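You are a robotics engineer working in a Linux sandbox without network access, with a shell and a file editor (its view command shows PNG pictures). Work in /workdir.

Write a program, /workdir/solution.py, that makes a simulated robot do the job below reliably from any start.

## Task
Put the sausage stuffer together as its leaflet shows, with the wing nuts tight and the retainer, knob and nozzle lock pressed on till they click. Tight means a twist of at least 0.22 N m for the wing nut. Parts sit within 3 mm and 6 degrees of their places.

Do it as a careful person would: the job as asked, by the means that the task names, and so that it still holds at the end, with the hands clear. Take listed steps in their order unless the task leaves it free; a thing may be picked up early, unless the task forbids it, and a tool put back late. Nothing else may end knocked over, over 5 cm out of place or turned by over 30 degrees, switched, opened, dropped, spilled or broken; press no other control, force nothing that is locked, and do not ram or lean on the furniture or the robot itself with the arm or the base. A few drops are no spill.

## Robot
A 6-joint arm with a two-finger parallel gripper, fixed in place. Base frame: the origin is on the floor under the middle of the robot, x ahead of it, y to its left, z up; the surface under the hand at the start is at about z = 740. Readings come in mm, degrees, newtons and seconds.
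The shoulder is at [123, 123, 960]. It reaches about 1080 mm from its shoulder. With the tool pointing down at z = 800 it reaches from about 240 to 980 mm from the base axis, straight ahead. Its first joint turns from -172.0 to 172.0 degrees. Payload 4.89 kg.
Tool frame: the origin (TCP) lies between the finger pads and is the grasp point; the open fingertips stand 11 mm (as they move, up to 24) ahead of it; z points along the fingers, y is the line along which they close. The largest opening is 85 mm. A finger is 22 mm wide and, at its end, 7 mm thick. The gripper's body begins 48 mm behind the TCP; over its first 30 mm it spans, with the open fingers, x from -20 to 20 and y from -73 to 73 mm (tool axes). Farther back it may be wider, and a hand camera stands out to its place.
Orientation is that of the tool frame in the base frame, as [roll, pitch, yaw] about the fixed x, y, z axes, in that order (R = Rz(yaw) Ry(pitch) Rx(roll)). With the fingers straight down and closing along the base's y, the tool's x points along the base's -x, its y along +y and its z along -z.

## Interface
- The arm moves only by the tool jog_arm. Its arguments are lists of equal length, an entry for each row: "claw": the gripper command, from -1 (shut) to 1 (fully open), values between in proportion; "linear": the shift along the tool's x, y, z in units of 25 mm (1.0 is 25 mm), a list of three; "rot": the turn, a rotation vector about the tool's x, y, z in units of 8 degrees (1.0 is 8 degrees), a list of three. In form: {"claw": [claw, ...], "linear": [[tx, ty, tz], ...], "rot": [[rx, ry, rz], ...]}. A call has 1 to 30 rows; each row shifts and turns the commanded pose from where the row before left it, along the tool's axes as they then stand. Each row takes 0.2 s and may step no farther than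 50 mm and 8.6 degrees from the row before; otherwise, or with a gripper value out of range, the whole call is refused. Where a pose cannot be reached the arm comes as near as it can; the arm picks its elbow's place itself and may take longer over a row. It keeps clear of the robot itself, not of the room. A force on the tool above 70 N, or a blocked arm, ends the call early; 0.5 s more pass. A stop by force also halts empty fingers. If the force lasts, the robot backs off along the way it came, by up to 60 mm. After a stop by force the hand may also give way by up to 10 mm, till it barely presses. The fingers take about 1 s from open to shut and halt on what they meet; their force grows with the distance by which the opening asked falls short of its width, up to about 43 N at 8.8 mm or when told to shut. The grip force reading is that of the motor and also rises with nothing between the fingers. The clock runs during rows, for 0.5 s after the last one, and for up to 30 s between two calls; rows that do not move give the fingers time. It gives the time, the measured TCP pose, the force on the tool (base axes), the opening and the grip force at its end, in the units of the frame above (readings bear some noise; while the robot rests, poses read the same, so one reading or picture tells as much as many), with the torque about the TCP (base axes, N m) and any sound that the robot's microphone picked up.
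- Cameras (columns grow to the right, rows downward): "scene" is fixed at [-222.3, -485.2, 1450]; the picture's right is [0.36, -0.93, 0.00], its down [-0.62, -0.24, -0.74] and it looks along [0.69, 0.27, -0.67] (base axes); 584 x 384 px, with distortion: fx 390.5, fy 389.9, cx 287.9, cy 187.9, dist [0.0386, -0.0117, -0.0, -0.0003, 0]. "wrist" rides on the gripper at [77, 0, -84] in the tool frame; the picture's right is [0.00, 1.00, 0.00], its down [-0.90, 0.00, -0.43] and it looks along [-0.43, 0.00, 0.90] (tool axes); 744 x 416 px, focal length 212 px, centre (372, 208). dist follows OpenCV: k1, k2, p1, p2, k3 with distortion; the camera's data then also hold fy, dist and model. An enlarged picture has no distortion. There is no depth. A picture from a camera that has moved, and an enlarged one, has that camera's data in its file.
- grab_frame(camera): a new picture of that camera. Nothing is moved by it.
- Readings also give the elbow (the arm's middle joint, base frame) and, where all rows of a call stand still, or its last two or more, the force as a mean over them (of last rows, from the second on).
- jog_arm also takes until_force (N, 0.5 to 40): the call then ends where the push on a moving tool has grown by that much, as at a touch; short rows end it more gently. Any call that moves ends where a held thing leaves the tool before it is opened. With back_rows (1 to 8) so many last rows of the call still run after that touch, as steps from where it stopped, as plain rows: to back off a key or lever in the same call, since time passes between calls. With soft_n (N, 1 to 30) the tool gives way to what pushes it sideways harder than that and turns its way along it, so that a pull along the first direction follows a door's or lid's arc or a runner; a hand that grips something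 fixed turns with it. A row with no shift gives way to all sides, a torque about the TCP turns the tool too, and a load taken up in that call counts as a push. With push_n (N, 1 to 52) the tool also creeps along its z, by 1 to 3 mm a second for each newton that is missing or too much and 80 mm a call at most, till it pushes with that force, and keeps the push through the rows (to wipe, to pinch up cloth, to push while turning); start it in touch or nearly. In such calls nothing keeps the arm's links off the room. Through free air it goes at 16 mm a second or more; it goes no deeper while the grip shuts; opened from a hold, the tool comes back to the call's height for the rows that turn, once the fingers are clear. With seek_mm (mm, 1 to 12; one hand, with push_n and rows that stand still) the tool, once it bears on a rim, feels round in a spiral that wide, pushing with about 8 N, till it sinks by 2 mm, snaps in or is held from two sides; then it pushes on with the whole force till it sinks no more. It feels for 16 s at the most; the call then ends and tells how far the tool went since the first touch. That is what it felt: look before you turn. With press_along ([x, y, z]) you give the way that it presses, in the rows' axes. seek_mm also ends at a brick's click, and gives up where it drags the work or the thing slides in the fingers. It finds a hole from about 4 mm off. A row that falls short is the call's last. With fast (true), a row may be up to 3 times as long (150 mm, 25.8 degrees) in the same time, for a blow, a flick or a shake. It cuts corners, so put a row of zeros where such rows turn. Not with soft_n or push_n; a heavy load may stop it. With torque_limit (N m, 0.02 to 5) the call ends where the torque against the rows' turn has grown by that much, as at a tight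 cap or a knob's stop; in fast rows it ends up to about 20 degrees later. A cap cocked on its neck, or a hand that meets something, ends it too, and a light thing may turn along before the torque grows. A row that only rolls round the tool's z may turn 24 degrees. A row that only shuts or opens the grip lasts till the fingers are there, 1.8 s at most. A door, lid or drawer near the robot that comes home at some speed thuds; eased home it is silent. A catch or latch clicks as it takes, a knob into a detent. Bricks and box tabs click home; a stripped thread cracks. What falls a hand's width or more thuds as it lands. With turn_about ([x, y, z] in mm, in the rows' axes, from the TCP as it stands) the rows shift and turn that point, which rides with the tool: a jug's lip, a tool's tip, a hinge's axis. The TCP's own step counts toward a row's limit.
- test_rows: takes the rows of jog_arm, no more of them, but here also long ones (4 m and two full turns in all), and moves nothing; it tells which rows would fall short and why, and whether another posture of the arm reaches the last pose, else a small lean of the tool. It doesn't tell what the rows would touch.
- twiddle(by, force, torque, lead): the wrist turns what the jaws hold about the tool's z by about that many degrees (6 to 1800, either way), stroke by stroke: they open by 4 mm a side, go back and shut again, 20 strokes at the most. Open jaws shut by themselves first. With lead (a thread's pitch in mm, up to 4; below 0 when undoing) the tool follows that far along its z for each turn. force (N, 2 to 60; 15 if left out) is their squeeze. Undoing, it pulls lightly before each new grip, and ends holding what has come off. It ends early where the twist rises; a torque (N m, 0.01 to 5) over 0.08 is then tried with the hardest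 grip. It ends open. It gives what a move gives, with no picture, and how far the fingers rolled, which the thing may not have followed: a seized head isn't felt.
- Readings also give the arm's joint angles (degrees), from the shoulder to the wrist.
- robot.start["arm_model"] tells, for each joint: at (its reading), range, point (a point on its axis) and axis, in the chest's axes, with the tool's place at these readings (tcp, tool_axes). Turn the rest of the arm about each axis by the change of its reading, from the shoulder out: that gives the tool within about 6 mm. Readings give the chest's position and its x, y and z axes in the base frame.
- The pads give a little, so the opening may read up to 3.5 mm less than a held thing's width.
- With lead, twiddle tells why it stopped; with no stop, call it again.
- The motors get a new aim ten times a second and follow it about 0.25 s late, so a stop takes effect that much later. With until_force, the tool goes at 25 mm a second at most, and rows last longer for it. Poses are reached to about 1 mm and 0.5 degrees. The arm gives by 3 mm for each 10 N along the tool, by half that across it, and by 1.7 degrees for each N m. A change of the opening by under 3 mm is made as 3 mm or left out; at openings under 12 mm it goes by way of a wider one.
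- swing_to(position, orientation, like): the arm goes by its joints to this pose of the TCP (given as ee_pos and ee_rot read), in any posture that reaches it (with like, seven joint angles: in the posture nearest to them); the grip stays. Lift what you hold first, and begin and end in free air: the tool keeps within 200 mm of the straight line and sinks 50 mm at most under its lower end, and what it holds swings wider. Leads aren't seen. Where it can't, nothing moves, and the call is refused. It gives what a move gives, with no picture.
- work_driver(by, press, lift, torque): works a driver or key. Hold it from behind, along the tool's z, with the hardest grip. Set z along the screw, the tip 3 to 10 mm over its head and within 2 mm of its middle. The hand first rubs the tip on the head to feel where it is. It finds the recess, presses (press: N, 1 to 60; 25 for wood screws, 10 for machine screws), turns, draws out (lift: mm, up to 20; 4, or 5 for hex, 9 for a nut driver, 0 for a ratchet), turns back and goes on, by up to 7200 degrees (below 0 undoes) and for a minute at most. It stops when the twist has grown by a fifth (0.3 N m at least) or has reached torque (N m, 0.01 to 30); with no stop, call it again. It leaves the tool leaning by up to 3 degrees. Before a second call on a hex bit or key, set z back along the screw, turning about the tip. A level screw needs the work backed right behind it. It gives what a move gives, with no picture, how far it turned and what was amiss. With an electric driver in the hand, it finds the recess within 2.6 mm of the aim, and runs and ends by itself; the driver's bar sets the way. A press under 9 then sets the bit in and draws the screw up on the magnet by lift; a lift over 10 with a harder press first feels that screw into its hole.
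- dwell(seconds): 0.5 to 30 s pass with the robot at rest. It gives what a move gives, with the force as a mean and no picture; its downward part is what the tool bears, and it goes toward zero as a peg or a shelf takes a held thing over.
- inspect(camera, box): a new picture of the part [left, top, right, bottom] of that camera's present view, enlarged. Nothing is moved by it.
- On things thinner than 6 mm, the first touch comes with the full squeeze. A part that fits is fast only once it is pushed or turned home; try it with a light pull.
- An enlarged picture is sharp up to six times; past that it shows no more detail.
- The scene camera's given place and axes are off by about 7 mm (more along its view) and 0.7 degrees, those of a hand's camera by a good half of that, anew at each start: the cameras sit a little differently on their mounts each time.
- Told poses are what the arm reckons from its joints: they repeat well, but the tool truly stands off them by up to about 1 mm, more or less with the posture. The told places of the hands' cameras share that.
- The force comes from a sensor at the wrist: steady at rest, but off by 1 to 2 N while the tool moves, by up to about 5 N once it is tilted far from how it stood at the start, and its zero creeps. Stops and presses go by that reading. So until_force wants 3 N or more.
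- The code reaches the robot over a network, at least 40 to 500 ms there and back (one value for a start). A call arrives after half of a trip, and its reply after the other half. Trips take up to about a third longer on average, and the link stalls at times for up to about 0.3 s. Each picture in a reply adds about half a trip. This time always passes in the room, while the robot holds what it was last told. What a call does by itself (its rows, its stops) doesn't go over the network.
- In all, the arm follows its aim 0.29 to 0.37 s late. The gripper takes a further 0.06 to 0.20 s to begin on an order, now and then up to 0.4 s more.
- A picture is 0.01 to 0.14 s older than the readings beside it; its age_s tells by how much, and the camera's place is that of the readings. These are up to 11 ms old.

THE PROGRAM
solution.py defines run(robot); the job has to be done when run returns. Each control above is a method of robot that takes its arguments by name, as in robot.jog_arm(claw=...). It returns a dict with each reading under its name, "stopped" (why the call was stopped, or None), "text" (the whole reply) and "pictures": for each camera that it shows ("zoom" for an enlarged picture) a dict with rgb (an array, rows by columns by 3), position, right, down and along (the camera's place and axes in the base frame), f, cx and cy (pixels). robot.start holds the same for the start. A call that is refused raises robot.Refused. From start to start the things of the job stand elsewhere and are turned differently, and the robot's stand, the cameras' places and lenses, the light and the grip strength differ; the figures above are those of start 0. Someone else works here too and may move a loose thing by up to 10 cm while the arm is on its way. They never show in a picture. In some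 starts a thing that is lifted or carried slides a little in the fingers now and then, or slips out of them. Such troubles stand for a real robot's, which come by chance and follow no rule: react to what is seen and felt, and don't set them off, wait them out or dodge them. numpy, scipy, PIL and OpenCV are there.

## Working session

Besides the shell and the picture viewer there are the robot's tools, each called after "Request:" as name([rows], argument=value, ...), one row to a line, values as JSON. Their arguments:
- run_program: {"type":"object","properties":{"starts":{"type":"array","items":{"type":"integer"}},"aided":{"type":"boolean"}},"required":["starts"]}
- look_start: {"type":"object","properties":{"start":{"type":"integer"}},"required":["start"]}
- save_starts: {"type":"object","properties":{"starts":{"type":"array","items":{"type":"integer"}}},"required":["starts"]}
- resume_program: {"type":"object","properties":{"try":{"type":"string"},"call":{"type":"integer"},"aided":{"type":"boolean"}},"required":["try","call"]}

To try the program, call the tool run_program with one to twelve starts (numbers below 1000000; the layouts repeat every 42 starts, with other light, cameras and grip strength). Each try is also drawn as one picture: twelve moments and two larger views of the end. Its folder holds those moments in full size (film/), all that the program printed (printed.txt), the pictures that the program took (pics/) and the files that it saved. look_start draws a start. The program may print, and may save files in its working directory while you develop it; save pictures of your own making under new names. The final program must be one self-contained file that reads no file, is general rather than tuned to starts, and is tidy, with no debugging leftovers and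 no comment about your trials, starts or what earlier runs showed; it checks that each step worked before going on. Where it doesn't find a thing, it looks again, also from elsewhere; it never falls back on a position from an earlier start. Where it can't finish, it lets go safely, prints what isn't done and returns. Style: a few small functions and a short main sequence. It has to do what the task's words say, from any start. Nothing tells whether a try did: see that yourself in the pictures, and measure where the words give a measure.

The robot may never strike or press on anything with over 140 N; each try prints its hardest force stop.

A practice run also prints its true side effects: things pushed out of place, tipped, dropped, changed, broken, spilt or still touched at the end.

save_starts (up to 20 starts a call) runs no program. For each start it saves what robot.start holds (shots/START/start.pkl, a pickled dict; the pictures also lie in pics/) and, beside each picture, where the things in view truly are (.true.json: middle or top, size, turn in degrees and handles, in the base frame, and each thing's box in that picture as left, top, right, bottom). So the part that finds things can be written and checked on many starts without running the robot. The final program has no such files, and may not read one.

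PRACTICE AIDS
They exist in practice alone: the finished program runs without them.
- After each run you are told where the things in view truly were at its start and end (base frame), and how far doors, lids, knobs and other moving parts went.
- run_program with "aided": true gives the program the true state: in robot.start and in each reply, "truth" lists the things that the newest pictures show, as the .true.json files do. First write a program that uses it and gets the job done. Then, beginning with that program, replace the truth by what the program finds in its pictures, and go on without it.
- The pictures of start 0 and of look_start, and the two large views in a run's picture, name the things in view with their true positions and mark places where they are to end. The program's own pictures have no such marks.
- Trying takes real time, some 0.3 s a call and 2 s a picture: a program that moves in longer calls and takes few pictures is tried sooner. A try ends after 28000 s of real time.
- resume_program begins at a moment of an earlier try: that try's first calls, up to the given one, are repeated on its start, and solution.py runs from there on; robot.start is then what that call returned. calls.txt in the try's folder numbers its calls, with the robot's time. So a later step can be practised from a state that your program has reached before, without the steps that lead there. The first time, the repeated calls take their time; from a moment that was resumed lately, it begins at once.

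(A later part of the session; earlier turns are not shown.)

```bash
cd /workdir/dev; ls; wc -l src/*
```

```text
build.py
cache.txt
conv.py
crops.py
da.py
dc.py
dev1.py
df.py
dims.py
dims2.py
dims3.py
dp.py
dv.py
dz.py
e1.py
e2.py
e3.py
e4.py
e5.py
ed.py
f1.py
f2.py
f3.py
geo.py
grip.py
harness.py
lg.py
lib0.py
load.py
m.png
m2.png
mkcache.py
mon.sh
mont.py
names.py
o1.txt
o2.txt
off.py
ortho.py
rs.py
s.png
sheet.py
sm.py
src
src_024
src_025
src_026
src_027
src_030
stack.py
sv.py
t1.py
t10.py
t11.py
t12.py
t13.py
t14.py
t15.py
t16.py
t17.py
t18.py
t19.py
t2.py
t20.py
t21.py
t22.py
t23.py
t24.py
t25.py
t26.py
t27.py
t28.py
t29.py
t3.py
t30.py
t31.py
t32.py
t33.py
t34.py
t35.py
t4.py
t5.py
t6.py
t7.py
t8.py
t9.py
tri.py
truth.py
world0.pkl
world1.pkl
world2.pkl
world3.pkl
world4.pkl
world5.pkl
world6.pkl
world7.pkl
world8.pkl
world9.pkl
x_first.py
x_nut.py
x_ring.py
x_seek.py
x_self.py
x_servo.py
x_steps.py
x_survey.py
x_survey2.py
x_thread.py
x_touch.py
  238 src/a_geometry.py
  138 src/b_models.py
  155 src/c_arm.py
  225 src/d_vision.py
   62 src/e_setup.py
  123 src/f_find.py
  124 src/g_world.py
  103 src/h_grasp.py
  194 src/i_hand.py
  103 src/ia_search.py
  241 src/j_job.py
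   13 src/k_main.py
 1719 total
```

```bash
cd /workdir/dev; cat src/j_job.py src/k_main.py
```

```text
# ---------------------------------------------------------------- making parts fast

def push(hand, part, seat):
    """Push on the part's top with the fingertips, until it clicks or will bear no more."""
    arm, gap = hand.arm, 20
    top = carry(part.pose, part.shape.centre * [1, 1, 2])
    tools = np.array([frame(top + 4 * Z, tool_axes(toward, tilt)) @ frame((-10 * np.sign(tilt), 0, -fingertip(gap)))
                      for toward in range(0, 360, 15) for tilt in range(-54, 55, 6)])
    index = easiest(hand.pilot, part, tools, gap, hand.world.headway(seat, part.shape.dots, part) + 20)[1]
    if index is None:
        raise Trouble(f"there is no way to press the {part.kind.name}")
    hand.world.tried.append(tools[index])
    hand.hover(tools[index])
    hand.reach(tools[index], gap)
    LOG("  press tilt", round(angle_between(tools[index][:3, 2], -Z)), "cam", round(heading(hand.world.base[:3, :3].T @ tools[index][:3, 0])))  #dev
    for _ in range(25):
        reading = arm.follow([raised(arm.aim, -2)], pause=2)
        LOG("  press", (arm.pose[:3, 3] - tools[index][:3, 3] + 4 * Z).round(1), reading["wrist_force"], arm.gap, reading.get("heard"))  #dev
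        if arm.clicked or reading["wrist_force"][2] > 36:
            break
    hand.release()


def press(hand, part, seat):
    """Make the part snap home, unless it has done so already."""
    if not hand.arm.clicked:
        push(hand, part, seat)
    if not hand.arm.clicked:
        raise Trouble(f"the {part.kind.name} does not click")
    part.pose = seat


def tighten(arm):
    """Turn on in small steps. Returns whether the twist has grown well past what counts as tight."""
    return any(arm.roll(3)["torque"][2] > 0.38 for _ in range(20))


def screw(hand, nut, seat):
    """Run the nut down its stud by half turns, and tighten it."""
    arm, above = hand.arm, (fingertip(WINGS.width) + 14.5) * Z
    nut.pose = frame([*seat[:2, 3], nut.pose[2, 3]], nut.pose[:3, :3])
    tool = min((frame(nut.pose[:3, 3] + above, tool_axes(heading(side * nut.pose[:3, 0]))) for side in SIDES),
               key=lambda tool: abs(arm.chain.joints(tool)[5]))
    hand.hover(tool)
    hand.reach(tool, 48)
    for _ in range(22):
        arm.open_to(12, -5)
        if abs(arm.gap - WINGS.width) > 3:
            raise Trouble("the fingers did not get hold of the wing nut")
        tight = arm.roll(max(10, 90 - arm.joints[5]), 15, push_n=3, torque_limit=0.15)["stopped"] and tighten(arm)
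        LOG("  stroke", carry(inverse(hand.world.base), arm.pose[:3, 3]), arm.joints[5], arm.gap, arm.reading["wrist_force"], arm.reading["torque"], arm.reading.get("heard"), tight)  #dev
        nut.pose = frame([*seat[:2, 3], max(seat[2, 3], nut.pose[2, 3] - PITCH / 2)], turn(heading(arm.pose[:3, 0]) * Z))
        if tight:
            hand.release()
            return hand.locate(nut)
        arm.open_to(48)
        if arm.joints[5] > 0:
            arm.roll(-180)
        arm.settle(nut.pose[:3, 3] + above)
    raise Trouble("the wing nut does not get tight")


# ---------------------------------------------------------------- the job

class Step:
    """Put a part of this kind at `place` in the base's frame, in line with the part of kind `on` if given.

    The part stands `proud` of its place until `finish` makes it fast, and may be let go `drop` higher still.
    It counts as being in once it is within `slack` of that height.
    """

    def __init__(self, kind, place, on=None, drop=0, proud=0, slack=2, finish=None, axes=None):
        self.kind, self.place, self.on, self.finish = kind, frame(place, axes), on, finish
        self.drop, self.proud, self.slack = drop, proud, slack


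STEPS = [
    Step(CUP, (0, 0, 0), slack=4),
    Step(GASKET, (0, 0, 31.5), CUP, drop=15.5),
    Step(PLUNGER, (0, 0, 37), CUP),
    Step(SEAL, (0, 0, 45), PLUNGER, drop=1.5),
    Step(RETAINER, (0, 0, 51), PLUNGER, proud=1, finish=press),
    Step(BARREL, (0, 0, 37), CUP, slack=3),
    Step(HEAD, (0, 0, 157)),
    Step(BUSH, (0, 0, 159), HEAD),
    *[Step(WASHER, (side * POST_X, 0, 169), drop=6) for side in SIDES],
    *[Step(NUT, (side * POST_X, 0, 172), proud=7.5, finish=screw) for side in SIDES],
    Step(KNOB, (0, 0, 201), BUSH, proud=1, finish=press),
    Step(STEEL, (0, -50.5, 16), CUP, axes=turn(90 * X)),
    Step(LOCK, (0, -42, 32), CUP, proud=1, slack=3, finish=press),
    Step(WIDE, (-PEG_X, PEG_Y, 0)),
    Step(THIN, (PEG_X, PEG_Y, 0))]


class Job:
    def __init__(self, robot):
        self.hand, self.troubles = Hand(robot), (Trouble, robot.Refused)
        self.arm, self.world, self.pilot = self.hand.arm, self.hand.world, self.hand.pilot

    def prepare(self):
        """Find the base and the parts."""
        if not any(measure_base(self.hand, spot_base(self.hand)) for _ in range(3)):
            raise Trouble("the stuffer's base cannot be made out")
        for x, y in SURVEYS[0][1::-1]:
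            survey(self.hand, x, y, (0, 1))
        search(self.hand, self.arm.pose[:3, 3])

    def anchor(self, step):
        return next((part for part in self.world.fitted if part.kind is step.on), None)

    def seat(self, step):
        """Where the step's part is to end."""
        anchor, base = self.anchor(step), self.world.base
        return (levelled(anchor.pose, base[2, 3]) if anchor else base) @ step.place

    def sits(self, part, step, proud):
        """Whether the part is in the step's place, or no more than `proud` above it."""
        seat, axes = self.seat(step), [0, 2] if part.kind in (CUP, HEAD, LOCK) else [2]
        offset = part.centre - carry(seat, part.shape.centre)
        angle = min(max(angle_between(pose[:3, k], seat[:3, k]) for k in axes) for pose in part.kind.variants(part.pose))
        return norm(offset - np.clip(offset[2], 0, proud) * Z) < 3 and angle < 6

    def goals(self, step):
        """The poses at which the step's part may be let go."""
        goal = raised(self.seat(step), step.proud + step.drop)
        return [goal @ spin(angle) for angle in range(0, 360, 15)] if step.kind is NUT else step.kind.variants(goal)

    def free_places(self, part):
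        """Places on the mats that are far from other things and near the part, the best first."""
        places = np.vstack([carry(mat, lattice(range(-100, 101, 25), range(-60, 116, 25), [0])) for mat in self.world.mats.values()])
        room = np.min([norm((places - other.centre)[:, :2]) - other.shape.reach
                       for other in self.world.parts if other is not part], axis=0)
        return places[np.argsort(0.1 * norm(places - part.centre) - np.minimum(room, 80))]

    def detours(self, part):
        """Sets of poses at which the part could be set down to be taken anew, the most helpful first."""
        on_side = [turn(90 * axis) for axis in (X, -X, Y, -Y)] if part.pose[2, 2] < -0.3 else []
        for ways in filter(None, ([np.eye(3)], on_side, [part.kind.variants(part.pose)[0][:3, :3]])):
            rests = [frame(axes=turn(yaw * Z) @ way) @ frame(-part.shape.centre) for way in ways for yaw in range(0, 360, 15)]
            rests = [raised(rest, -carry(rest, part.shape.skin)[:, 2].min()) for rest in rests]
            for place in self.free_places(part)[[0, 6]]:
                yield [frame(place) @ rest for rest in rests
                       if abs(rest[2, 2]) > 0.95 or angle_between(rest[:2, 2], -place[:2]) < 35]

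    def plan(self, part, step):
        """A plan that brings the part to its place or else to where it is easier to take, and whether it is the former."""
        self.world.rest(part)
        direct = plan_grip(self.pilot, part, self.goals(step), *((3, [WINGS]) if step.kind is NUT else ()))
        plans = [direct]
        for goals in self.detours(part):
            if any(plan and plan.cost < 12 + 2 * len(self.world.tried) for plan in plans):
                break
            plans.append(plan_grip(self.pilot, part, goals))
        if not any(plans):
            raise Trouble(f"there is no way to grip the {part.kind.name}")
        best = min(filter(None, plans), key=lambda plan: plan.cost)
        return best, best is direct

    def move(self, part, step):
        """Take the part to its place, or to where it is easier to take, and see where it has come to rest."""
        hand, tried = self.hand, self.world.tried
        tried.append(self.plan(part, step)[0].pick)
        hand.visit(raised(tried[-1], 40))
        hand.locate(part)
        tried.pop()
        plan, direct = self.plan(part, step)
        LOG("  plan", direct, round(plan.cost, 1), "w", plan.width, "tilt", round(angle_between(plan.pick[:3, 2], -Z)), "origin in tool", (inverse(plan.pick) @ plan.start)[:3, 3])  #dev
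        tried += [plan.pick, plan.goal @ inverse(plan.start) @ plan.pick]
        hand.take(part, plan)
        hand.bring(plan.goal)
        try:
            hand.lower(plan.goal, step.slack if direct else 8, snug=direct and step.kind is LOCK)
        except Lost as lost:
            print(f"Looking where it fell: {lost}.")
        hand.release()
        part.pose = raised(plan.goal, -step.drop * direct)
        hand.locate(part, 0.4)
        if part.score < 0.55:
            hand.review(part)

    def find(self, step, near):
        """Look for the missing parts: in the step's place if one was lost close to it, and then all over the table."""
        seat = raised(self.seat(step), step.proud)
        if step.kind in self.world.missing() and norm((near - seat[:3, 3])[:2]) < 60:
            verify(self.hand, Part(step.kind, seat))
        search(self.hand, near)

    def attempt(self, step):
        """Work on the step with the next part of its kind. Returns whether the step is done."""
        seat = self.seat(step)
        if not self.world.loose(step.kind):
            self.find(step, seat[:3, 3])
        if not self.world.loose(step.kind):
            raise Stuck(f"the {step.kind.name} is nowhere to be seen")
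        close = [part for part in self.world.loose(step.kind) if norm(part.centre - carry(seat, part.shape.centre)) < 20]
        part = (close or self.world.loose(step.kind))[0]
        if close:
            self.hand.review(part)
        if not self.sits(part, step, step.proud):
            self.move(part, step)
        if step.finish and self.sits(part, step, step.proud):
            step.finish(self.hand, part, seat)
        LOG("  result", self.sits(part, step, 0), (inverse(self.seat(step)) @ part.pose)[:3, 3], round(angle_between(self.seat(step)[:3, 2], part.pose[:3, 2]), 1))  #dev
        if self.sits(part, step, 0):
            self.world.fitted.append(part)
        return part in self.world.fitted

    def recover(self, step, trouble):
        """Free the hand, and look again for what is lost, or at the part that the step builds on."""
        self.hand.put_back()
        if not isinstance(trouble, Lost):
            if self.anchor(step):
                self.hand.review(self.anchor(step))
        elif trouble.part in self.world.loose():
            self.world.parts.remove(trouble.part)
            self.find(step, trouble.part.centre)

    def install(self, step):
        """Fit the step's part, trying again after any trouble."""
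        self.world.tried, self.arm.clicked, trouble = [], False, None
        for _ in range(16):
            try:
                if trouble:
                    self.recover(step, trouble)
                trouble = None
                if self.attempt(step):
                    return
            except self.troubles as fresh:
                print(f"Trying again: {fresh}.")
                trouble = fresh
        raise Stuck(f"the {step.kind.name} could not be fitted")

    def withdraw(self):
        """Let go, and take the hand well clear."""
        try:
            self.hand.put_back()
        except self.troubles:
            self.hand.release()
        self.arm.follow([self.pilot.within_reach(raised(self.arm.aim, max(0, 1080 - self.arm.aim[2, 3])))], stride=20)


def run(robot):
    job, done = Job(robot), 0
    try:
        job.prepare()
        for step in STEPS:
            job.install(step)
            done += 1
        print("The sausage stuffer is put together.")
    except (Stuck, *job.troubles) as trouble:
        print(f"Stopped: {trouble}. Not fitted: {', '.join(step.kind.name for step in STEPS[done:])}.")
    job.withdraw()
```

```bash
cd /workdir/dev; cat src/i_hand.py src/ia_search.py
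```

```text
# ---------------------------------------------------------------- handling parts

PECKS = [radius * turn(angle * Z)[0] for radius, count in ((0, 1), (1, 6), (2, 10))
         for angle in np.linspace(0, 360, count, endpoint=False)]


class Hand:
    """Looks at parts, picks them up and sets them down.

    `plan` is the plan by which a part was last taken, and `sight` its pose in the fingers as the camera shows it.
    """

    def __init__(self, robot):
        self.arm, self.world, self.plan, self.sight = Arm(robot), World(), None, None
        self.eye, self.pilot = Eye(self.arm), Pilot(self.arm, self.world)

    def picture(self, part):
        blockers = [thing for thing in self.world.things([part]) if thing[0] not in (TABLE, LEAFLET)]
        return self.eye.shoot(part.centre, part.shape.reach + 10, blockers)

    def hover(self, pose):
        if not self.pilot.travel(self.pilot.above(pose)):
            raise Trouble("there is no clear way for the arm")

    def confirm(self, part):
        """Make sure, as far as it shows from here, that the part has not been moved."""
        view = self.picture(part)
        SEEN("confirm", self, part, refined(part.kind, part.pose, [view], 0), [view])  #dev
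        if len(view.visible(part.shape, part.pose)) > 80 and refined(part.kind, part.pose, [view], 0).score < 0.4:
            raise Lost(part, "has been moved")

    def visit(self, pose):
        """Bring the empty hand over the pose. It comes from high up, and first looks at the taller parts round about."""
        if norm((pose - self.arm.aim)[:2, 3]) > 100:
            self.pilot.climb(self.arm.aim)
            self.pilot.climb(pose)
            for part in self.world.loose():
                if part.centre[2] > MAT_TOP + 15 and norm((part.centre - pose[:3, 3])[:2]) < 200:
                    self.confirm(part)
        self.hover(pose)

    def locate(self, part, least=0.55):
        """Bring the part's pose up to date, looking from where the hand is and from either side of that."""
        self.arm.open_to(85)
        home, views = self.arm.aim, []
        for shift in np.outer((60, -60, 0), unit(home[:3, 1] * [1, 1, 0])):
            if self.pilot.travel(self.pilot.above(frame(shift) @ home)):
                views.append(self.picture(part))
        seen = relocated(part, views)
        SEEN("locate", self, part, seen, views)  #dev
        if seen.score < least:
            raise Lost(part, "is not where it should be")
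        part.pose, part.score = seen.pose, seen.score

    def review(self, part, least=0.55):
        """Go to a part and locate it, from the front if the arm gets there."""
        poses = [viewpoint(part.centre, heading(self.world.base[:3, 1]) + yaw, pitch, 150)
                 for pitch in (30, 55, 10) for yaw in (0, 45, -45)]
        self.visit(max(poses, key=lambda pose: self.pilot.posture(self.pilot.above(pose)) is not None))
        self.locate(part, least)

    def sighting(self):
        """The held part's pose in the tool's frame, as the camera shows it."""
        arm, part = self.arm, self.arm.load
        if part.kind.soft:
            part.shape = part.kind.shape.squashed(min(1, arm.gap / self.plan.width))
        view = self.picture(part)
        slides = lattice(range(-8, 9), [0], range(-8, 9), [0], range(-15, 16, 3), [0]).reshape(-1, 3) @ arm.pose[:3, :3].T
        starts = arm.pose @ self.sight, best_match(part.shape, [part.pose], slides.reshape(-1, 6), [view])[1]
        fits = [fit(part.shape, pose, [view], (2, 1.2, 0.6, 0.4), (3, 3, 3, 5, 5, 5)) for pose in starts]
        scores = np.array([agreement(part.shape, pose, [view]) for pose in fits]) + (0.05, 0)
        WATCH(self, part, view, inverse(arm.pose) @ fits[scores.argmax()], scores)  #dev
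        if scores.max() < 0.55 and arm.reading["finger_force"] < 1:
            raise Lost(arm.unload(), "slipped out of the fingers")
        if scores.max() < 0.55:
            raise Trouble(f"the {part.kind.name} does not sit in the fingers as it should")
        return inverse(arm.pose) @ fits[scores.argmax()]

    def slide(self, seen):
        """The slide between the pads that best explains a sighting, and how much of it (mm) the camera can really see.

        One picture tells little about distance, so a slide is taken to go downward where in doubt.
        """
        shape, down = self.arm.load.shape, self.arm.pose[2, :3] * [1, 0, 1]
        before, after = carry(self.sight, shape.centre), carry(seen, shape.centre)
        ray = unit(before - self.eye.mount[:3, 3])
        likely, noise = 16 * np.outer(down, down) + np.diag([2, 0, 2]), 3 * np.outer(ray, ray) + 0.05 * np.eye(3)
        shift = likely @ np.linalg.solve(likely + noise, after - before)
        slide = frame(before + shift, turn(twist(seen @ inverse(self.sight)) * Y)) @ frame(-before)
        core = carry(self.sight, shape.core)
        LOG(f"     slid {np.percentile(norm(np.cross(carry(slide, core) - core, ray)), 80):.1f}", shift.round(1), twist(slide)[1].round(1))  #dev
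        return slide, np.percentile(norm(np.cross(carry(slide, core) - core, ray)), 80)

    def watch(self):
        """Look at the held part, and allow for it if it has slid. Returns whether it has."""
        slide, extent = self.slide(self.sighting())
        if extent > 1:
            self.arm.hold, self.sight = slide @ self.arm.hold, slide @ self.sight
            self.arm.load.pose = self.arm.pose @ self.arm.hold
        return extent > 1

    def reach(self, pose, gap):
        """Come straight down to the pose with the fingers at this opening."""
        arm = self.arm
        arm.open_to(gap)
        if arm.follow([raised(pose, 4)], stride=5, until_force=5)["stopped"]:
            raise Trouble("the fingers met something on their way down")
        arm.shift(pose[:3, 3] - arm.pose[:3, 3], stride=2, pause=2)
        arm.settle(pose[:3, 3])

    def take(self, part, plan):
        """Grip the part as planned and lift it."""
        arm, self.plan = self.arm, plan
        self.hover(plan.pick)
        self.confirm(part)
        self.reach(plan.pick, plan.width + SLACK)
        floor = self.world.landing(plan.pick, tip_balls(plan.width + SLACK), [part], 5.5)
        if part.kind in SLIGHT and floor > -5.5:
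            arm.shift((floor - 2) * Z, stride=1, until_force=4)
        arm.grip(plan.width)
        LOG("  at pick", round(floor, 1), arm.pose[:3, 3] - plan.pick[:3, 3], arm.reading["wrist_force"], arm.gap, arm.reading["finger_force"])  #dev
        if not part.kind.soft and abs(arm.gap - plan.width) > 3.5:
            raise Trouble(f"the fingers did not get hold of the {part.kind.name}")
        hold = inverse(arm.pose) @ plan.start
        hold[1, 3] = (inverse(plan.pick) @ plan.start)[1, 3]
        arm.load, arm.hold, self.sight = part, hold, hold
        arm.follow([], pause=1)
        seen = self.sighting()
        if self.slide(seen)[1] > 3:
            raise Trouble(f"the {part.kind.name} gave way as it was gripped")
        self.sight = seen
        arm.follow([raised(arm.aim, 15)], stride=5)
        self.hover(arm.aim)
        self.watch()

    def bring(self, goal):
        """Carry the held part until it is over the goal."""
        for _ in range(4):
            self.hover(goal @ inverse(self.arm.hold))
            if not self.watch():
                return
        raise Trouble(f"the {self.arm.load.kind.name} keeps sliding in the fingers")

    def descend(self, place):
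        """Lower the held part's origin on to the place, or until it meets something. Returns how far it stays above."""
        arm, part = self.arm, self.arm.load
        for _ in range(8):
            height = part.pose[2, 3] - place[2]
            arm.settle(place + height * Z, arm.hold[:3, 3])
            leg = height + 1 if height < 25 else min(height - 12, 58)
            if arm.follow([raised(arm.aim, -leg)], stride=2, until_force=4)["stopped"] or height < 25:
                break
        LOG("  lower", round(part.pose[2, 3] - place[2], 1), "at", carry(inverse(self.world.base), part.pose[:3, 3]).round(1), "off", part.pose[:2, 3] - place[:2], arm.reading["wrist_force"], bool(arm.reading["stopped"]), arm.gap, arm.reading.get("heard"))  #dev
        return part.pose[2, 3] - place[2]

    def feel(self, place):
        """Let the wrist feel round with the held part until that sinks. Returns how far it stays above the place."""
        arm = self.arm
        arm.follow([], pause=3, push_n=8, seek_mm=3, press_along=(-arm.pose[2, :3]).tolist())
        LOG("  feel", round(arm.load.pose[2, 3] - place[2], 1), arm.reading["stopped"])  #dev
        return arm.load.pose[2, 3] - place[2]

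    def lower(self, goal, slack, snug):
        """Lower the held part to the goal, or as near as the fingertips let it, trying round about where it meets a rim."""
        arm = self.arm
        for count, peck in enumerate(PECKS):
            lift = max(0, self.world.landing(goal @ inverse(arm.hold), tip_balls(arm.gap), [arm.load], 8))
            place = goal[:3, 3] + lift * Z + peck
            if self.descend(place) < slack or snug and self.feel(place) < slack:
                return
            arm.shift(3 * Z)
            if (snug or count % 6 == 0) and self.watch():
                self.bring(goal)
        raise Trouble(f"the {arm.load.kind.name} does not go in")

    def release(self):
        """Open the fingers and rise clear."""
        arm = self.arm
        if arm.load:
            arm.unload()
            arm.open_to(self.plan.width + SLACK)
        elif arm.reading["finger_force"] > 5:
            arm.open_to(arm.gap + SLACK)
        arm.follow([self.pilot.above(raised(arm.aim, 30))], stride=12)

    def put_back(self):
        """Set the held part down where it came from, if there is one, and let go."""
        arm = self.arm
        if arm.load and norm((arm.load.pose - self.plan.start)[:3, 3]) > 8:
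            self.hover(self.plan.start @ inverse(arm.hold))
            arm.follow([raised(self.plan.start, -5) @ inverse(arm.hold)], stride=2, until_force=4)
        self.release()


# ---------------------------------------------------------------- getting to know the table

SURVEYS = [(325, -65), (-325, -65), (0, -45)], [(side * x, y) for side in SIDES for x, y in ((200, -120), (380, 70), (540, -90))]


def spot_base(hand):
    """Rough pose of the base, from either camera and from several places."""
    arm = hand.arm
    arm.follow([raised(arm.pose, max(0, 1100 - arm.pose[2, 3]))], pause=3)
    for toward in (-20, 20, -60, 60):
        for camera in ("wrist", "scene"):
            base = red_plate(View(arm.robot.grab_frame(camera=camera)["pictures"][camera]))
            if base is not None:
                return base
        hand.pilot.travel(frame(turn(toward * Z) @ (480, 0, 1130), tool_axes(toward)))
    raise Trouble("the stuffer's base is nowhere to be seen")


def measure_base(hand, base):
    """Look at the base from all round, which also shows how the camera sits on the hand."""
    eye, world, views = hand.eye, hand.world, []
    for yaw, pitch, distance, tilt in ((0, 12, 350, -3), (80, 45, 400, 30), (80, 5, 340, 0), (0, 60, 330, 35),
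                                       (0, 10, 280, -20), (-80, 5, 340, 0), (-80, 45, 400, 30)):
        world.stand_base(base)
        middle = carry(base, (0, -25, 70))
        if hand.pilot.travel(hand.pilot.within_reach(viewpoint(middle, heading(base[:3, 1]) + yaw, pitch, distance, tilt))):
            views.append(eye.shoot(middle, 135))
            seen = red_plate(views[0]) if len(views) == 1 else None
            if seen is not None:
                base = fit(BASE, seen, views, (10, 6, 3, 2), (20, 20, 2, 0.02, 0.02, 10))
    world.stand_base(eye.calibrate(base, views))
    LOG("base", world.base[:3, 3], np.round([agreement(BASE, world.base, [view]) for view in views], 2))  #dev
    return len(views) > 3 and agreement(BASE, world.base, views) > 0.65


def lookout(pilot, target, offset):
    """A tool pose that aims the camera at the target from `offset` away, or from nearer the robot if that is out of reach."""
    back, inward = pilot.world.base[:3, 1], unit((pilot.chain.root - target) * [1, 1, 0])
    for eye in target + offset + np.outer(range(0, 400, 20), inward):
        axes = tool_axes(heading(back), heading([offset[2], (target - eye) @ back]) - 10)
        pose = frame(eye - axes @ CAMERA_MOUNT[:3, 3], axes)
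        if pilot.posture(pose) is not None:
            break
    return pose


def overlook(hand, x, y):
    """Pictures of the table round a place in the base's frame, from four sides."""
    base, views = hand.world.base, []
    stuffer = [(BASE, base)] + [(part.shape, part.pose) for part in hand.world.fitted]
    hand.pilot.climb(hand.arm.aim)
    hand.arm.open_to(85)
    for aside, back in ((-130, -150), (-130, 90), (130, 90), (130, -150)):
        pose = lookout(hand.pilot, carry(base, (x, y, 0)), base[:3, :3] @ (aside * np.copysign(1, x), back, 350))
        if hand.pilot.travel(hand.pilot.above(pose)):
            targets = [*carry(base, lattice((x - 95, x + 95), (y - 115, y, y + 115), [10]))]
            targets += [carry(base, 170 * Z)] * (x == 0)
            views += [hand.eye.shoot(target, 90, stuffer) for target in targets]
    return views


def find_mat(world, side, views):
    rough = [world.base @ frame((298 * side, -55, MAT_TOP - PLATE_TOP)) @ spin(yaw) for yaw in range(-6, 7, 2)]
    shifts = lattice(*[range(-30, 31, 2)] * 2, *[[0]] * 4)
    mat = fit(MAT, best_match(MAT, rough, shifts, views)[1], views, (5, 3, 2, 1), (30, 30, 0.1, 0.02, 0.02, 10))
    world.fixtures += [(MAT, mat), (STANDS if side > 0 else RAILS, mat)]
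    world.mats[side] = mat


def verify(hand, part):
    """Add a doubtful part to the world if a close look bears it out."""
    hand.world.parts.append(part)
    try:
        hand.review(part, 0.62)
    except Trouble:
        hand.world.parts.remove(part)


def survey(hand, x, y, efforts=(0, 1, 2)):
    """Bring what is known of the loose parts round a place in the base's frame up to date."""
    world, views = hand.world, overlook(hand, x, y)
    if abs(x) > 300 and np.sign(x) not in world.mats:
        find_mat(world, np.sign(x), views)
    for part in world.loose():
        near = best_views(views, part.shape, part.pose)
        if len(near) > 2 and refined(part.kind, part.pose, near, 0).score < 0.45:
            world.parts.remove(part)
    area = carry(world.base, lattice(np.arange(x - 230, x + 231, 4), np.arange(max(y - 200, -248), y + 171, 4), [-3]))
    for part in identify(world, area, views, efforts):
        if world.admits(part):
            LOG('  doubt', part.kind.name, round(part.score, 2), carry(inverse(world.base), part.centre).round(), round(angle_between(part.pose[:3, 2], Z)))  #dev
            verify(hand, part)


def search(hand, near):
    """Survey the table, beginning near a point, until no part is missing."""
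    near = carry(inverse(hand.world.base), near)[:2]
    for x, y in [place for places in SURVEYS for place in sorted(places, key=lambda place: norm(place - near))]:
        if hand.world.missing():
            LOG('  survey', x, y, [kind.name for kind in hand.world.missing()], hand.arm.reading["time"])  #dev
            survey(hand, x, y)
```

```bash
cd /workdir/dev; cat src/f_find.py src/g_world.py src/h_grasp.py
```

```text
# ---------------------------------------------------------------- finding parts

class Part:
    def __init__(self, kind, pose, score=1.0):
        self.kind, self.shape, self.pose, self.score = kind, kind.shape, pose, score

    @property
    def centre(self):
        return carry(self.pose, self.shape.centre)

    def overlaps(self, shape, pose):
        return (shape.distance(carry(inverse(pose) @ self.pose, self.shape.core)) < 0.5).mean() > 0.1


def resting_axes(kind, effort):
    """The ways in which the kind may rest: upright, commonly (effort 1), or at all (effort 2)."""
    step = min(24, np.degrees(5 / kind.shape.reach))
    for tilt in ([0], kind.tilts, range(0, 91 if kind in REVERSIBLE else 181, 30 if kind.symmetry else 15))[effort]:
        upright = tilt % 180 == 0
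        for roll in range(0, kind.symmetry, 30) if effort == 2 and kind.symmetry and not upright else [0]:
            for yaw in np.arange(0, (kind.symmetry or 1) if upright else 360, step):
                yield turn(yaw * Z) @ turn(tilt * X) @ turn(roll * Z)


def best_views(views, shape, pose):
    """From each place of the camera, the view that holds the most of the shape, and holds it nearest to its middle."""
    chosen, core = {}, carry(pose, shape.core[:20])
    shares = {view: view.frames(view.locate(core), 10).mean() for view in views}
    for view in sorted(views, key=lambda view: (-shares[view], np.abs(view.locate(core) / view.size - 0.5).max())):
        if shares[view] > 0.3:
            chosen.setdefault(view.station, view)
    return list(chosen.values())


def likeness(kind, pose, views):
    """How well the pictures bear out a part of this kind at this pose, in outline and colour (0 to 1)."""
    painted = [0.0]
    for view in views:
        core = carry(pose, kind.shape.core)
        painted += list(view.values(view.paints[kind.paint], core)[view.frames(view.locate(core))])
    return agreement(kind.shape, pose, views) * min(1, 0.3 + np.mean(painted))


def spots(views, area, paint):
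    """Places in the area, well apart, where most of the camera's places show sharp edges by that paint."""
    seen, busy = {}, {}
    for view in views:
        mask = view.busy & view.unexplained & cv2.dilate(view.paints[paint], np.ones((7, 7), "u1"))
        seen[view.station] = seen.get(view.station, 0) | view.values(view.unexplained, area)
        busy[view.station] = busy.get(view.station, 0) | view.values(mask, area)
    live, found = area[sum(busy.values()) > np.maximum(0.6 * sum(seen.values()), 1)], []
    near = cdist(live, live, "chebyshev") < 19
    while near.sum(1).max(initial=0) > 5:
        most = near.sum(1).argmax()
        found.append(live[most])
        near &= np.outer(~near[most], ~near[most])
    return found


def proposals(kind, places, views, effort):
    """Rough poses of the kind, the best first and at most one resting near each place."""
    shape, found = kind.shape, []
    changes = lattice(*[np.linspace(-24, 24, 21)] * 2, (-12, -7, -2, 3), [0], [0], [0])
    poses = [frame(axes=axes) @ frame(-point) for axes in resting_axes(kind, effort)
             for point in (shape.spine if effort else [shape.centre])]
    poses = [raised(pose, -carry(pose, shape.skin)[:, 2].min()) for pose in poses]
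    for place in places:
        near = best_views(views, shape, frame(place) @ poses[0])
        if len(near) > 1:
            found.append(best_match(shape, [frame(place) @ pose for pose in poses], changes, near, kind.paint))
    return [pose for score, pose in sorted(found, key=lambda entry: -entry[0]) if score > 0.2]


def refined(kind, pose, views, tries=3):
    """The part that fits the views best near a rough pose."""
    shape, tilt, parts = kind.shape, min(12, 300 / kind.shape.reach), []
    for attempt in range(tries + 1):
        start = shake(shape, pose, views, kind.paint, (2, 2, 3, tilt, tilt, tilt)) if attempt else pose
        fitted = fit(shape, start, views, (2, 1.2, 0.6), (3, 3, 3, 5, 5, 5))
        parts.append(Part(kind, fitted, likeness(kind, fitted, views)))
        if parts[-1].score > 0.8:
            break
    return max(parts, key=lambda part: part.score)


def relocated(part, views):
    """The part as the views show it near its last known pose; standing level, unless a tilt fits them better."""
    free, top, levels = refined(part.kind, part.pose, views), 2 * part.shape.centre[2] * Z, []
    tilt = angle_between(free.pose[:3, 2], Z)
    if tilt > 11:
        return free
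    for pose, pivot in ((free.pose, 0 * Z), (free.pose, top), (part.pose, top)):
        start = frame(carry(pose, pivot) - pivot, turn(heading(pose[:3, 0]) * Z))
        pose = fit(part.shape, start, views, (2, 1.2, 0.6), (3, 3, 3, 0.001, 0.001, 5))
        levels.append(Part(part.kind, pose, likeness(part.kind, pose, views)))
    level = max(levels, key=lambda level: level.score)
    return level if level.score > free.score - (0.15 if tilt < 2.5 else 0.03) else free


def identify(world, area, views, efforts):
    """Add to the world those of its missing parts that the views show clearly. Returns doubtful ones, the best first."""
    doubtful = []
    for view in views:
        for shape, pose in world.things() + view.blockers[:1]:
            if shape not in (STANDS, RAILS):
                view.discount(shape, pose, filled=shape not in (MAT, TABLE, BASE))
        view.blockers += [(part.shape, part.pose) for part in world.loose()]
    for effort in efforts:
        kinds = [kind for kind in world.missing() if effort != 1 or kind.tilts != (0,)]
        places = {paint: spots(views, area, paint) + world.ledges() * (effort == 2) for paint in {kind.paint for kind in kinds}}
        found = [refined(kind, pose, best_views(views, kind.shape, pose))
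                 for kind in kinds for pose in proposals(kind, places[kind.paint], views, effort)[:2 * kind.count + effort]]
        for part in sorted(found, key=lambda part: -part.score):
            if part.score > 0.72 and world.admits(part):
                world.parts.append(part)
                LOG('  found', effort, part.kind.name, round(part.score, 2), carry(inverse(world.base), part.centre).round(), round(angle_between(part.pose[:3, 2], Z)))  #dev
                for view in views:
                    view.discount(part.shape, part.pose)
                    view.blockers.append((part.shape, part.pose))
        doubtful += [part for part in found if part.score > 0.48]
    return sorted(doubtful, key=lambda part: -part.score)


# ---------------------------------------------------------------- keeping clear

class World:
    """What is known to stand on the table. `tried` are tool poses at which the present step has been attempted."""

    def __init__(self):
        self.base, self.mats, self.fixtures, self.parts, self.fitted, self.tried = None, {}, [], [], [], []

    def stand_base(self, base):
        self.base = base
        self.fixtures = [(BASE, base), (LEAFLET, base @ LEAFLET_POSE), (TABLE, raised(base, TABLE_TOP - PLATE_TOP))]

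    def loose(self, kind=None):
        return [part for part in self.parts if part not in self.fitted and kind in (None, part.kind)]

    def missing(self):
        return [kind for kind in KINDS if sum(part.kind is kind for part in self.parts) < kind.count]

    def admits(self, part):
        """Whether a part of this kind is missing, and no other is known to be in its place."""
        return part.kind in self.missing() and not any(part.overlaps(other.shape, other.pose) for other in self.parts)

    def ledges(self):
        """Places on the fitted parts where a dropped one could come to rest."""
        return [carry(part.pose, place) for part in self.fitted for place in LEDGES.get(part.kind, ())]

    def things(self, ignore=()):
        return self.fixtures + [(part.shape, part.pose) for part in self.parts if part not in ignore]

    def rest(self, part):
        """Take a small error out of a loose part's height by setting it down on what it stands on."""
        height = self.landing(part.pose, np.c_[part.shape.skin, 0 * part.shape.skin[:, 0]], self.parts, 2)
        if abs(height) < 2:
            part.pose = raised(part.pose, height)

    def room(self, poses, spheres, ignore=(), limit=15.0):
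        """For each pose, the least distance (up to `limit`) between the things and balls that ride with it."""
        poses = np.asarray(poses)
        centres = spheres[:, :3] @ poses[:, :3, :3].transpose(0, 2, 1) + poses[:, None, :3, 3]
        return self.gaps(centres, spheres[:, 3], ignore, limit).min(1)

    def landing(self, pose, spheres, ignore, span):
        """The height, up to `span` over or under the pose, at which balls that come down with it first touch."""
        heights = np.linspace(span, -span, 41)
        return max(heights[self.room([raised(pose, height) for height in heights], spheres, ignore, 1) <= 0], default=-span)

    def headway(self, pose, spheres, part):
        """How far balls that ride with the pose have to rise to be clear of all but the part."""
        heights = np.arange(0, 320, 4)
        return max(heights[self.room([raised(pose, height) for height in heights], spheres, [part]) < 13], default=-4) + 4

    def gaps(self, centres, radii, ignore=(), limit=15.0):
        gaps, radii = np.full(centres.shape[:-1], float(limit)), np.broadcast_to(radii, centres.shape[:-1])
        for shape, pose in self.things(ignore):
            offsets = centres - carry(pose, shape.centre)
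            near = np.einsum("...i,...i", offsets, offsets) < (shape.reach + radii + limit) ** 2
            if near.any():
                gaps[near] = np.minimum(gaps[near], shape.distance(carry(inverse(pose), centres[near])) - radii[near])
        return gaps


class Pilot:
    """Takes the hand from place to place without touching anything."""

    def __init__(self, arm, world):
        self.arm, self.chain, self.world = arm, arm.chain, world

    def posture(self, pose):
        """Joint angles for the pose if they keep the arm well clear of the robot itself and of all else, or None."""
        joints = self.chain.joints(pose)
        if joints is None or joints[0] < -106 or joints[2] < 14 or not 25 < joints[4] < 146:
            return None
        if (joints < self.chain.limits[:, 0] + 4).any() or (joints > self.chain.limits[:, 1] - 4).any():
            return None
        places = self.chain.links(joints)[1][1:]
        if norm(places[1, :2]) < 265 and places[1, 2] < self.chain.root[2] - 50:
            return None
        centres = np.vstack([np.linspace(a, b, 5) for a, b in zip(places, places[1:])])
        return joints if self.world.gaps(centres, 62).min() > 10 else None

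    def within_reach(self, pose):
        """The pose, drawn towards the robot as far as it takes to reach it."""
        inward = unit((self.chain.root - pose[:3, 3]) * [1, 1, 0])
        for distance in range(0, 400, 10):
            joints = self.chain.joints(frame(distance * inward) @ pose)
            if joints is not None and joints[2] > 16:
                return frame(distance * inward) @ pose
        raise Trouble("a place is out of reach")

    def bulk(self):
        """Balls that fill the hand and outline its load."""
        spheres, load = hand_balls(round(self.arm.gap)), self.arm.load
        if load:
            return np.vstack([spheres, np.c_[carry(self.arm.hold, load.shape.dots[:, :3]), load.shape.dots[:, 3]]])
        return spheres

    def above(self, pose):
        """The lowest pose straight over this one from which the hand is free to move sideways."""
        return raised(pose, self.world.headway(pose, self.bulk(), self.arm.load))

    def route(self, start, end):
        """The lowest clear way from start to end: up, across and down. None if there is none."""
        for level in min(start[2, 3], end[2, 3]) + np.arange(0, 400, 25):
            a, b = (self.within_reach(raised(pose, max(0, level - pose[2, 3]))) for pose in (start, end))
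            path = [a, *self.arm.sweep(a, b), end]
            if self.world.room(tween([start, *path], 8), self.bulk(), [self.arm.load]).min() > 10:
                return path
        return None

    def travel(self, end):
        """Rise clear, go to the pose, which lies in free air, and come to rest there. Returns whether there was a way."""
        start = self.above(self.arm.aim)
        path = self.route(start, end) if self.posture(end) is not None else None
        if path is None or not self.arm.can_follow([start, *path]):
            return False
        if self.arm.follow([start, *path], pause=3)["stopped"]:
            raise Trouble(f"the arm was stopped on its way: {self.arm.reading['stopped']}")
        return True

    def climb(self, pose):
        """Go to a point over the pose that is higher than any loose part can reach, if there is a way."""
        self.travel(self.above(self.within_reach(raised(pose, max(0, MAT_TOP + 250 - pose[2, 3])))))


# ---------------------------------------------------------------- choosing a grip

SLACK = 10


@functools.cache
def grips(kind, pinch):
    """Ways to hold the kind by this pinch: the tool's poses in the part's frame, their costs, and gravity's levers."""
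    tip, length, found = fingertip(pinch.width), pinch.high - pinch.low, []
    lines = lattice((-pinch.skew, pinch.skew), [0], np.linspace(pinch.low, pinch.high, 60)).reshape(2, -1, 3)
    heights = np.linspace(pinch.low, pinch.high, 7 if length < 50 else 15)
    depths = range(4, 9) if pinch.skew else (3, 5, 8, 12)
    middle = carry(inverse(pinch.seat), kind.shape.core)[:, 2].mean()
    for swing, height, offset, depth in itertools.product(range(-174, 181, 6), heights, (-7, 0, 7), depths):
        axes = tool_axes(0, swing)
        grip = frame(height * Z - axes @ (offset, 0, tip - depth), axes)
        across, _, along = np.moveaxis(carry(inverse(grip), lines), 2, 0)
        touch = (np.abs(across) < 10.5) & (tip - 36 < along) & (along < tip)
        if touch.any(1).all():
            cost = 12 / (length * touch.mean(1).min()) + 4 / (tip - along[touch].mean()) + abs(offset) / 20
            lever = abs(lines[touch, 2].mean() - middle)
            found += [(pinch.seat @ spin(angle) @ grip, cost + pinch.skew * (angle / 9) ** 2, lever) for angle in pinch.headings]
    return [np.array(column) for column in zip(*found)]


def awkwardness(tools, steepest=70):
    """The cost of tool poses that are tilted, or that have one finger higher than the other."""
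    tilt, lean = np.degrees(np.arccos(np.clip(-tools[..., 2, 2], -1, 1))), np.degrees(np.arcsin(tools[..., 2, 1].clip(-1, 1)))
    return np.where((tilt < steepest) & (np.abs(lean) < 25), (tilt / 45) ** 2 + (lean / 8) ** 2, np.inf)


def tightness(world, part, tools, spheres, steepest=70):
    """The cost of tool poses that are awkward, or that bring these balls close to anything but the part."""
    costs = awkwardness(tools, steepest)
    live = costs < np.inf
    if live.any():
        room = world.room(tools[live], spheres, [part], 4)
        costs[live] += np.where(room > 0, 2.5 / (room.clip(0) + 1) - 0.5, np.inf)
    return costs


class Plan:
    """Take a part that lies at `start` with the tool at `pick`, where it is `width` wide, and bring it to `goal`."""

    def __init__(self, cost, width, start, pick, goal):
        self.cost, self.width, self.start, self.pick, self.goal = cost, width, start, pick, goal


def easiest(pilot, part, tools, width, rise, steepest=70):
    """The cost and index of the best of these tool poses, each to be reached from `rise` above it."""
    opened, closed = hand_balls(round(width + SLACK)), hand_balls(round(width))
    costs = tightness(pilot.world, part, tools, np.vstack([opened, closed]), steepest)
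    for index in np.flatnonzero(costs < np.inf):
        changes = [inverse(other) @ tools[index] for other in (pilot.arm.aim, *pilot.world.tried)]
        costs[index] += norm(twist(changes[0])) / 600 + 2 * sum(norm(c[:3, 3]) < 25 and norm(twist(c)) < 20 for c in changes[1:])
    best = np.inf, None
    for index in np.argsort(costs):
        if costs[index] >= best[0]:
            break
        way = [raised(tools[index], height) for height in np.arange(10, rise + 15, 10)]
        if all(pilot.posture(pose) is not None for pose in (tools[index], way[-1])):
            room = pilot.world.room(way, opened, [part], 10).min()
            if room > 1:
                best = min(best, (costs[index] + 8 / room - 8 / 10, index), key=lambda entry: entry[0])
    return best


def candidates(world, part, pinch, starts, goals, steepest):
    """Grips (least cost in all, own cost, pose) that leave the fingertips room, roughly the best first."""
    poses, costs, levers = grips(part.kind, pinch)
    tips, spheres = tip_balls(pinch.width), hand_balls(round(pinch.width + 2))
    costs = costs + levers * max(norm(starts[0, :2, 2]), norm(goals[0, :2, 2])) / 25
    bounds = costs + awkwardness(starts[:, None] @ poses).min(0) + awkwardness(goals[:, None] @ poses, steepest).min(0)
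    order = np.argsort(bounds)[:np.isfinite(bounds).sum()]
    for batch in np.split(order, range(400, len(order), 400)):
        least = costs[batch] + tightness(world, part, starts[:, None] @ poses[batch], tips).min(0)
        live = least < np.inf
        least[live] += tightness(world, part, goals[:, None] @ poses[batch[live]], tips, steepest).min(0)
        for rank in np.argsort(least)[:np.isfinite(least).sum()]:
            if (part.shape.distance(carry(poses[batch[rank]], spheres[:, :3])) > spheres[:, 3]).all():
                yield least[rank], costs[batch[rank]], poses[batch[rank]]


def plan_grip(pilot, part, goals, steepest=70, pinches=None):
    """The best plan that takes the part to one of the goals. None if there is none."""
    starts, goals, plans = np.array(part.kind.variants(part.pose)), np.array(goals), []
    rise = max(40, pilot.world.headway(goals[0], part.shape.dots, part) + 10)
    for pinch in pinches or part.kind.pinches:
        patience = 600
        for least, cost, grip in candidates(pilot.world, part, pinch, starts, goals, steepest):
            patience -= 1 + 3 * len(plans)
            if patience < 0:
                break
            if all(least < plan.cost for plan in plans):
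                pick_cost, pick = easiest(pilot, part, starts @ grip, pinch.width, 50)
                if pick is None:
                    continue
                place_cost, place = easiest(pilot, part, goals @ grip, pinch.width, rise, steepest)
                if place is not None:
                    plans.append(Plan(cost + pick_cost + place_cost, pinch.width, starts[pick], starts[pick] @ grip, goals[place]))
    return min(plans, key=lambda plan: plan.cost, default=None)
```

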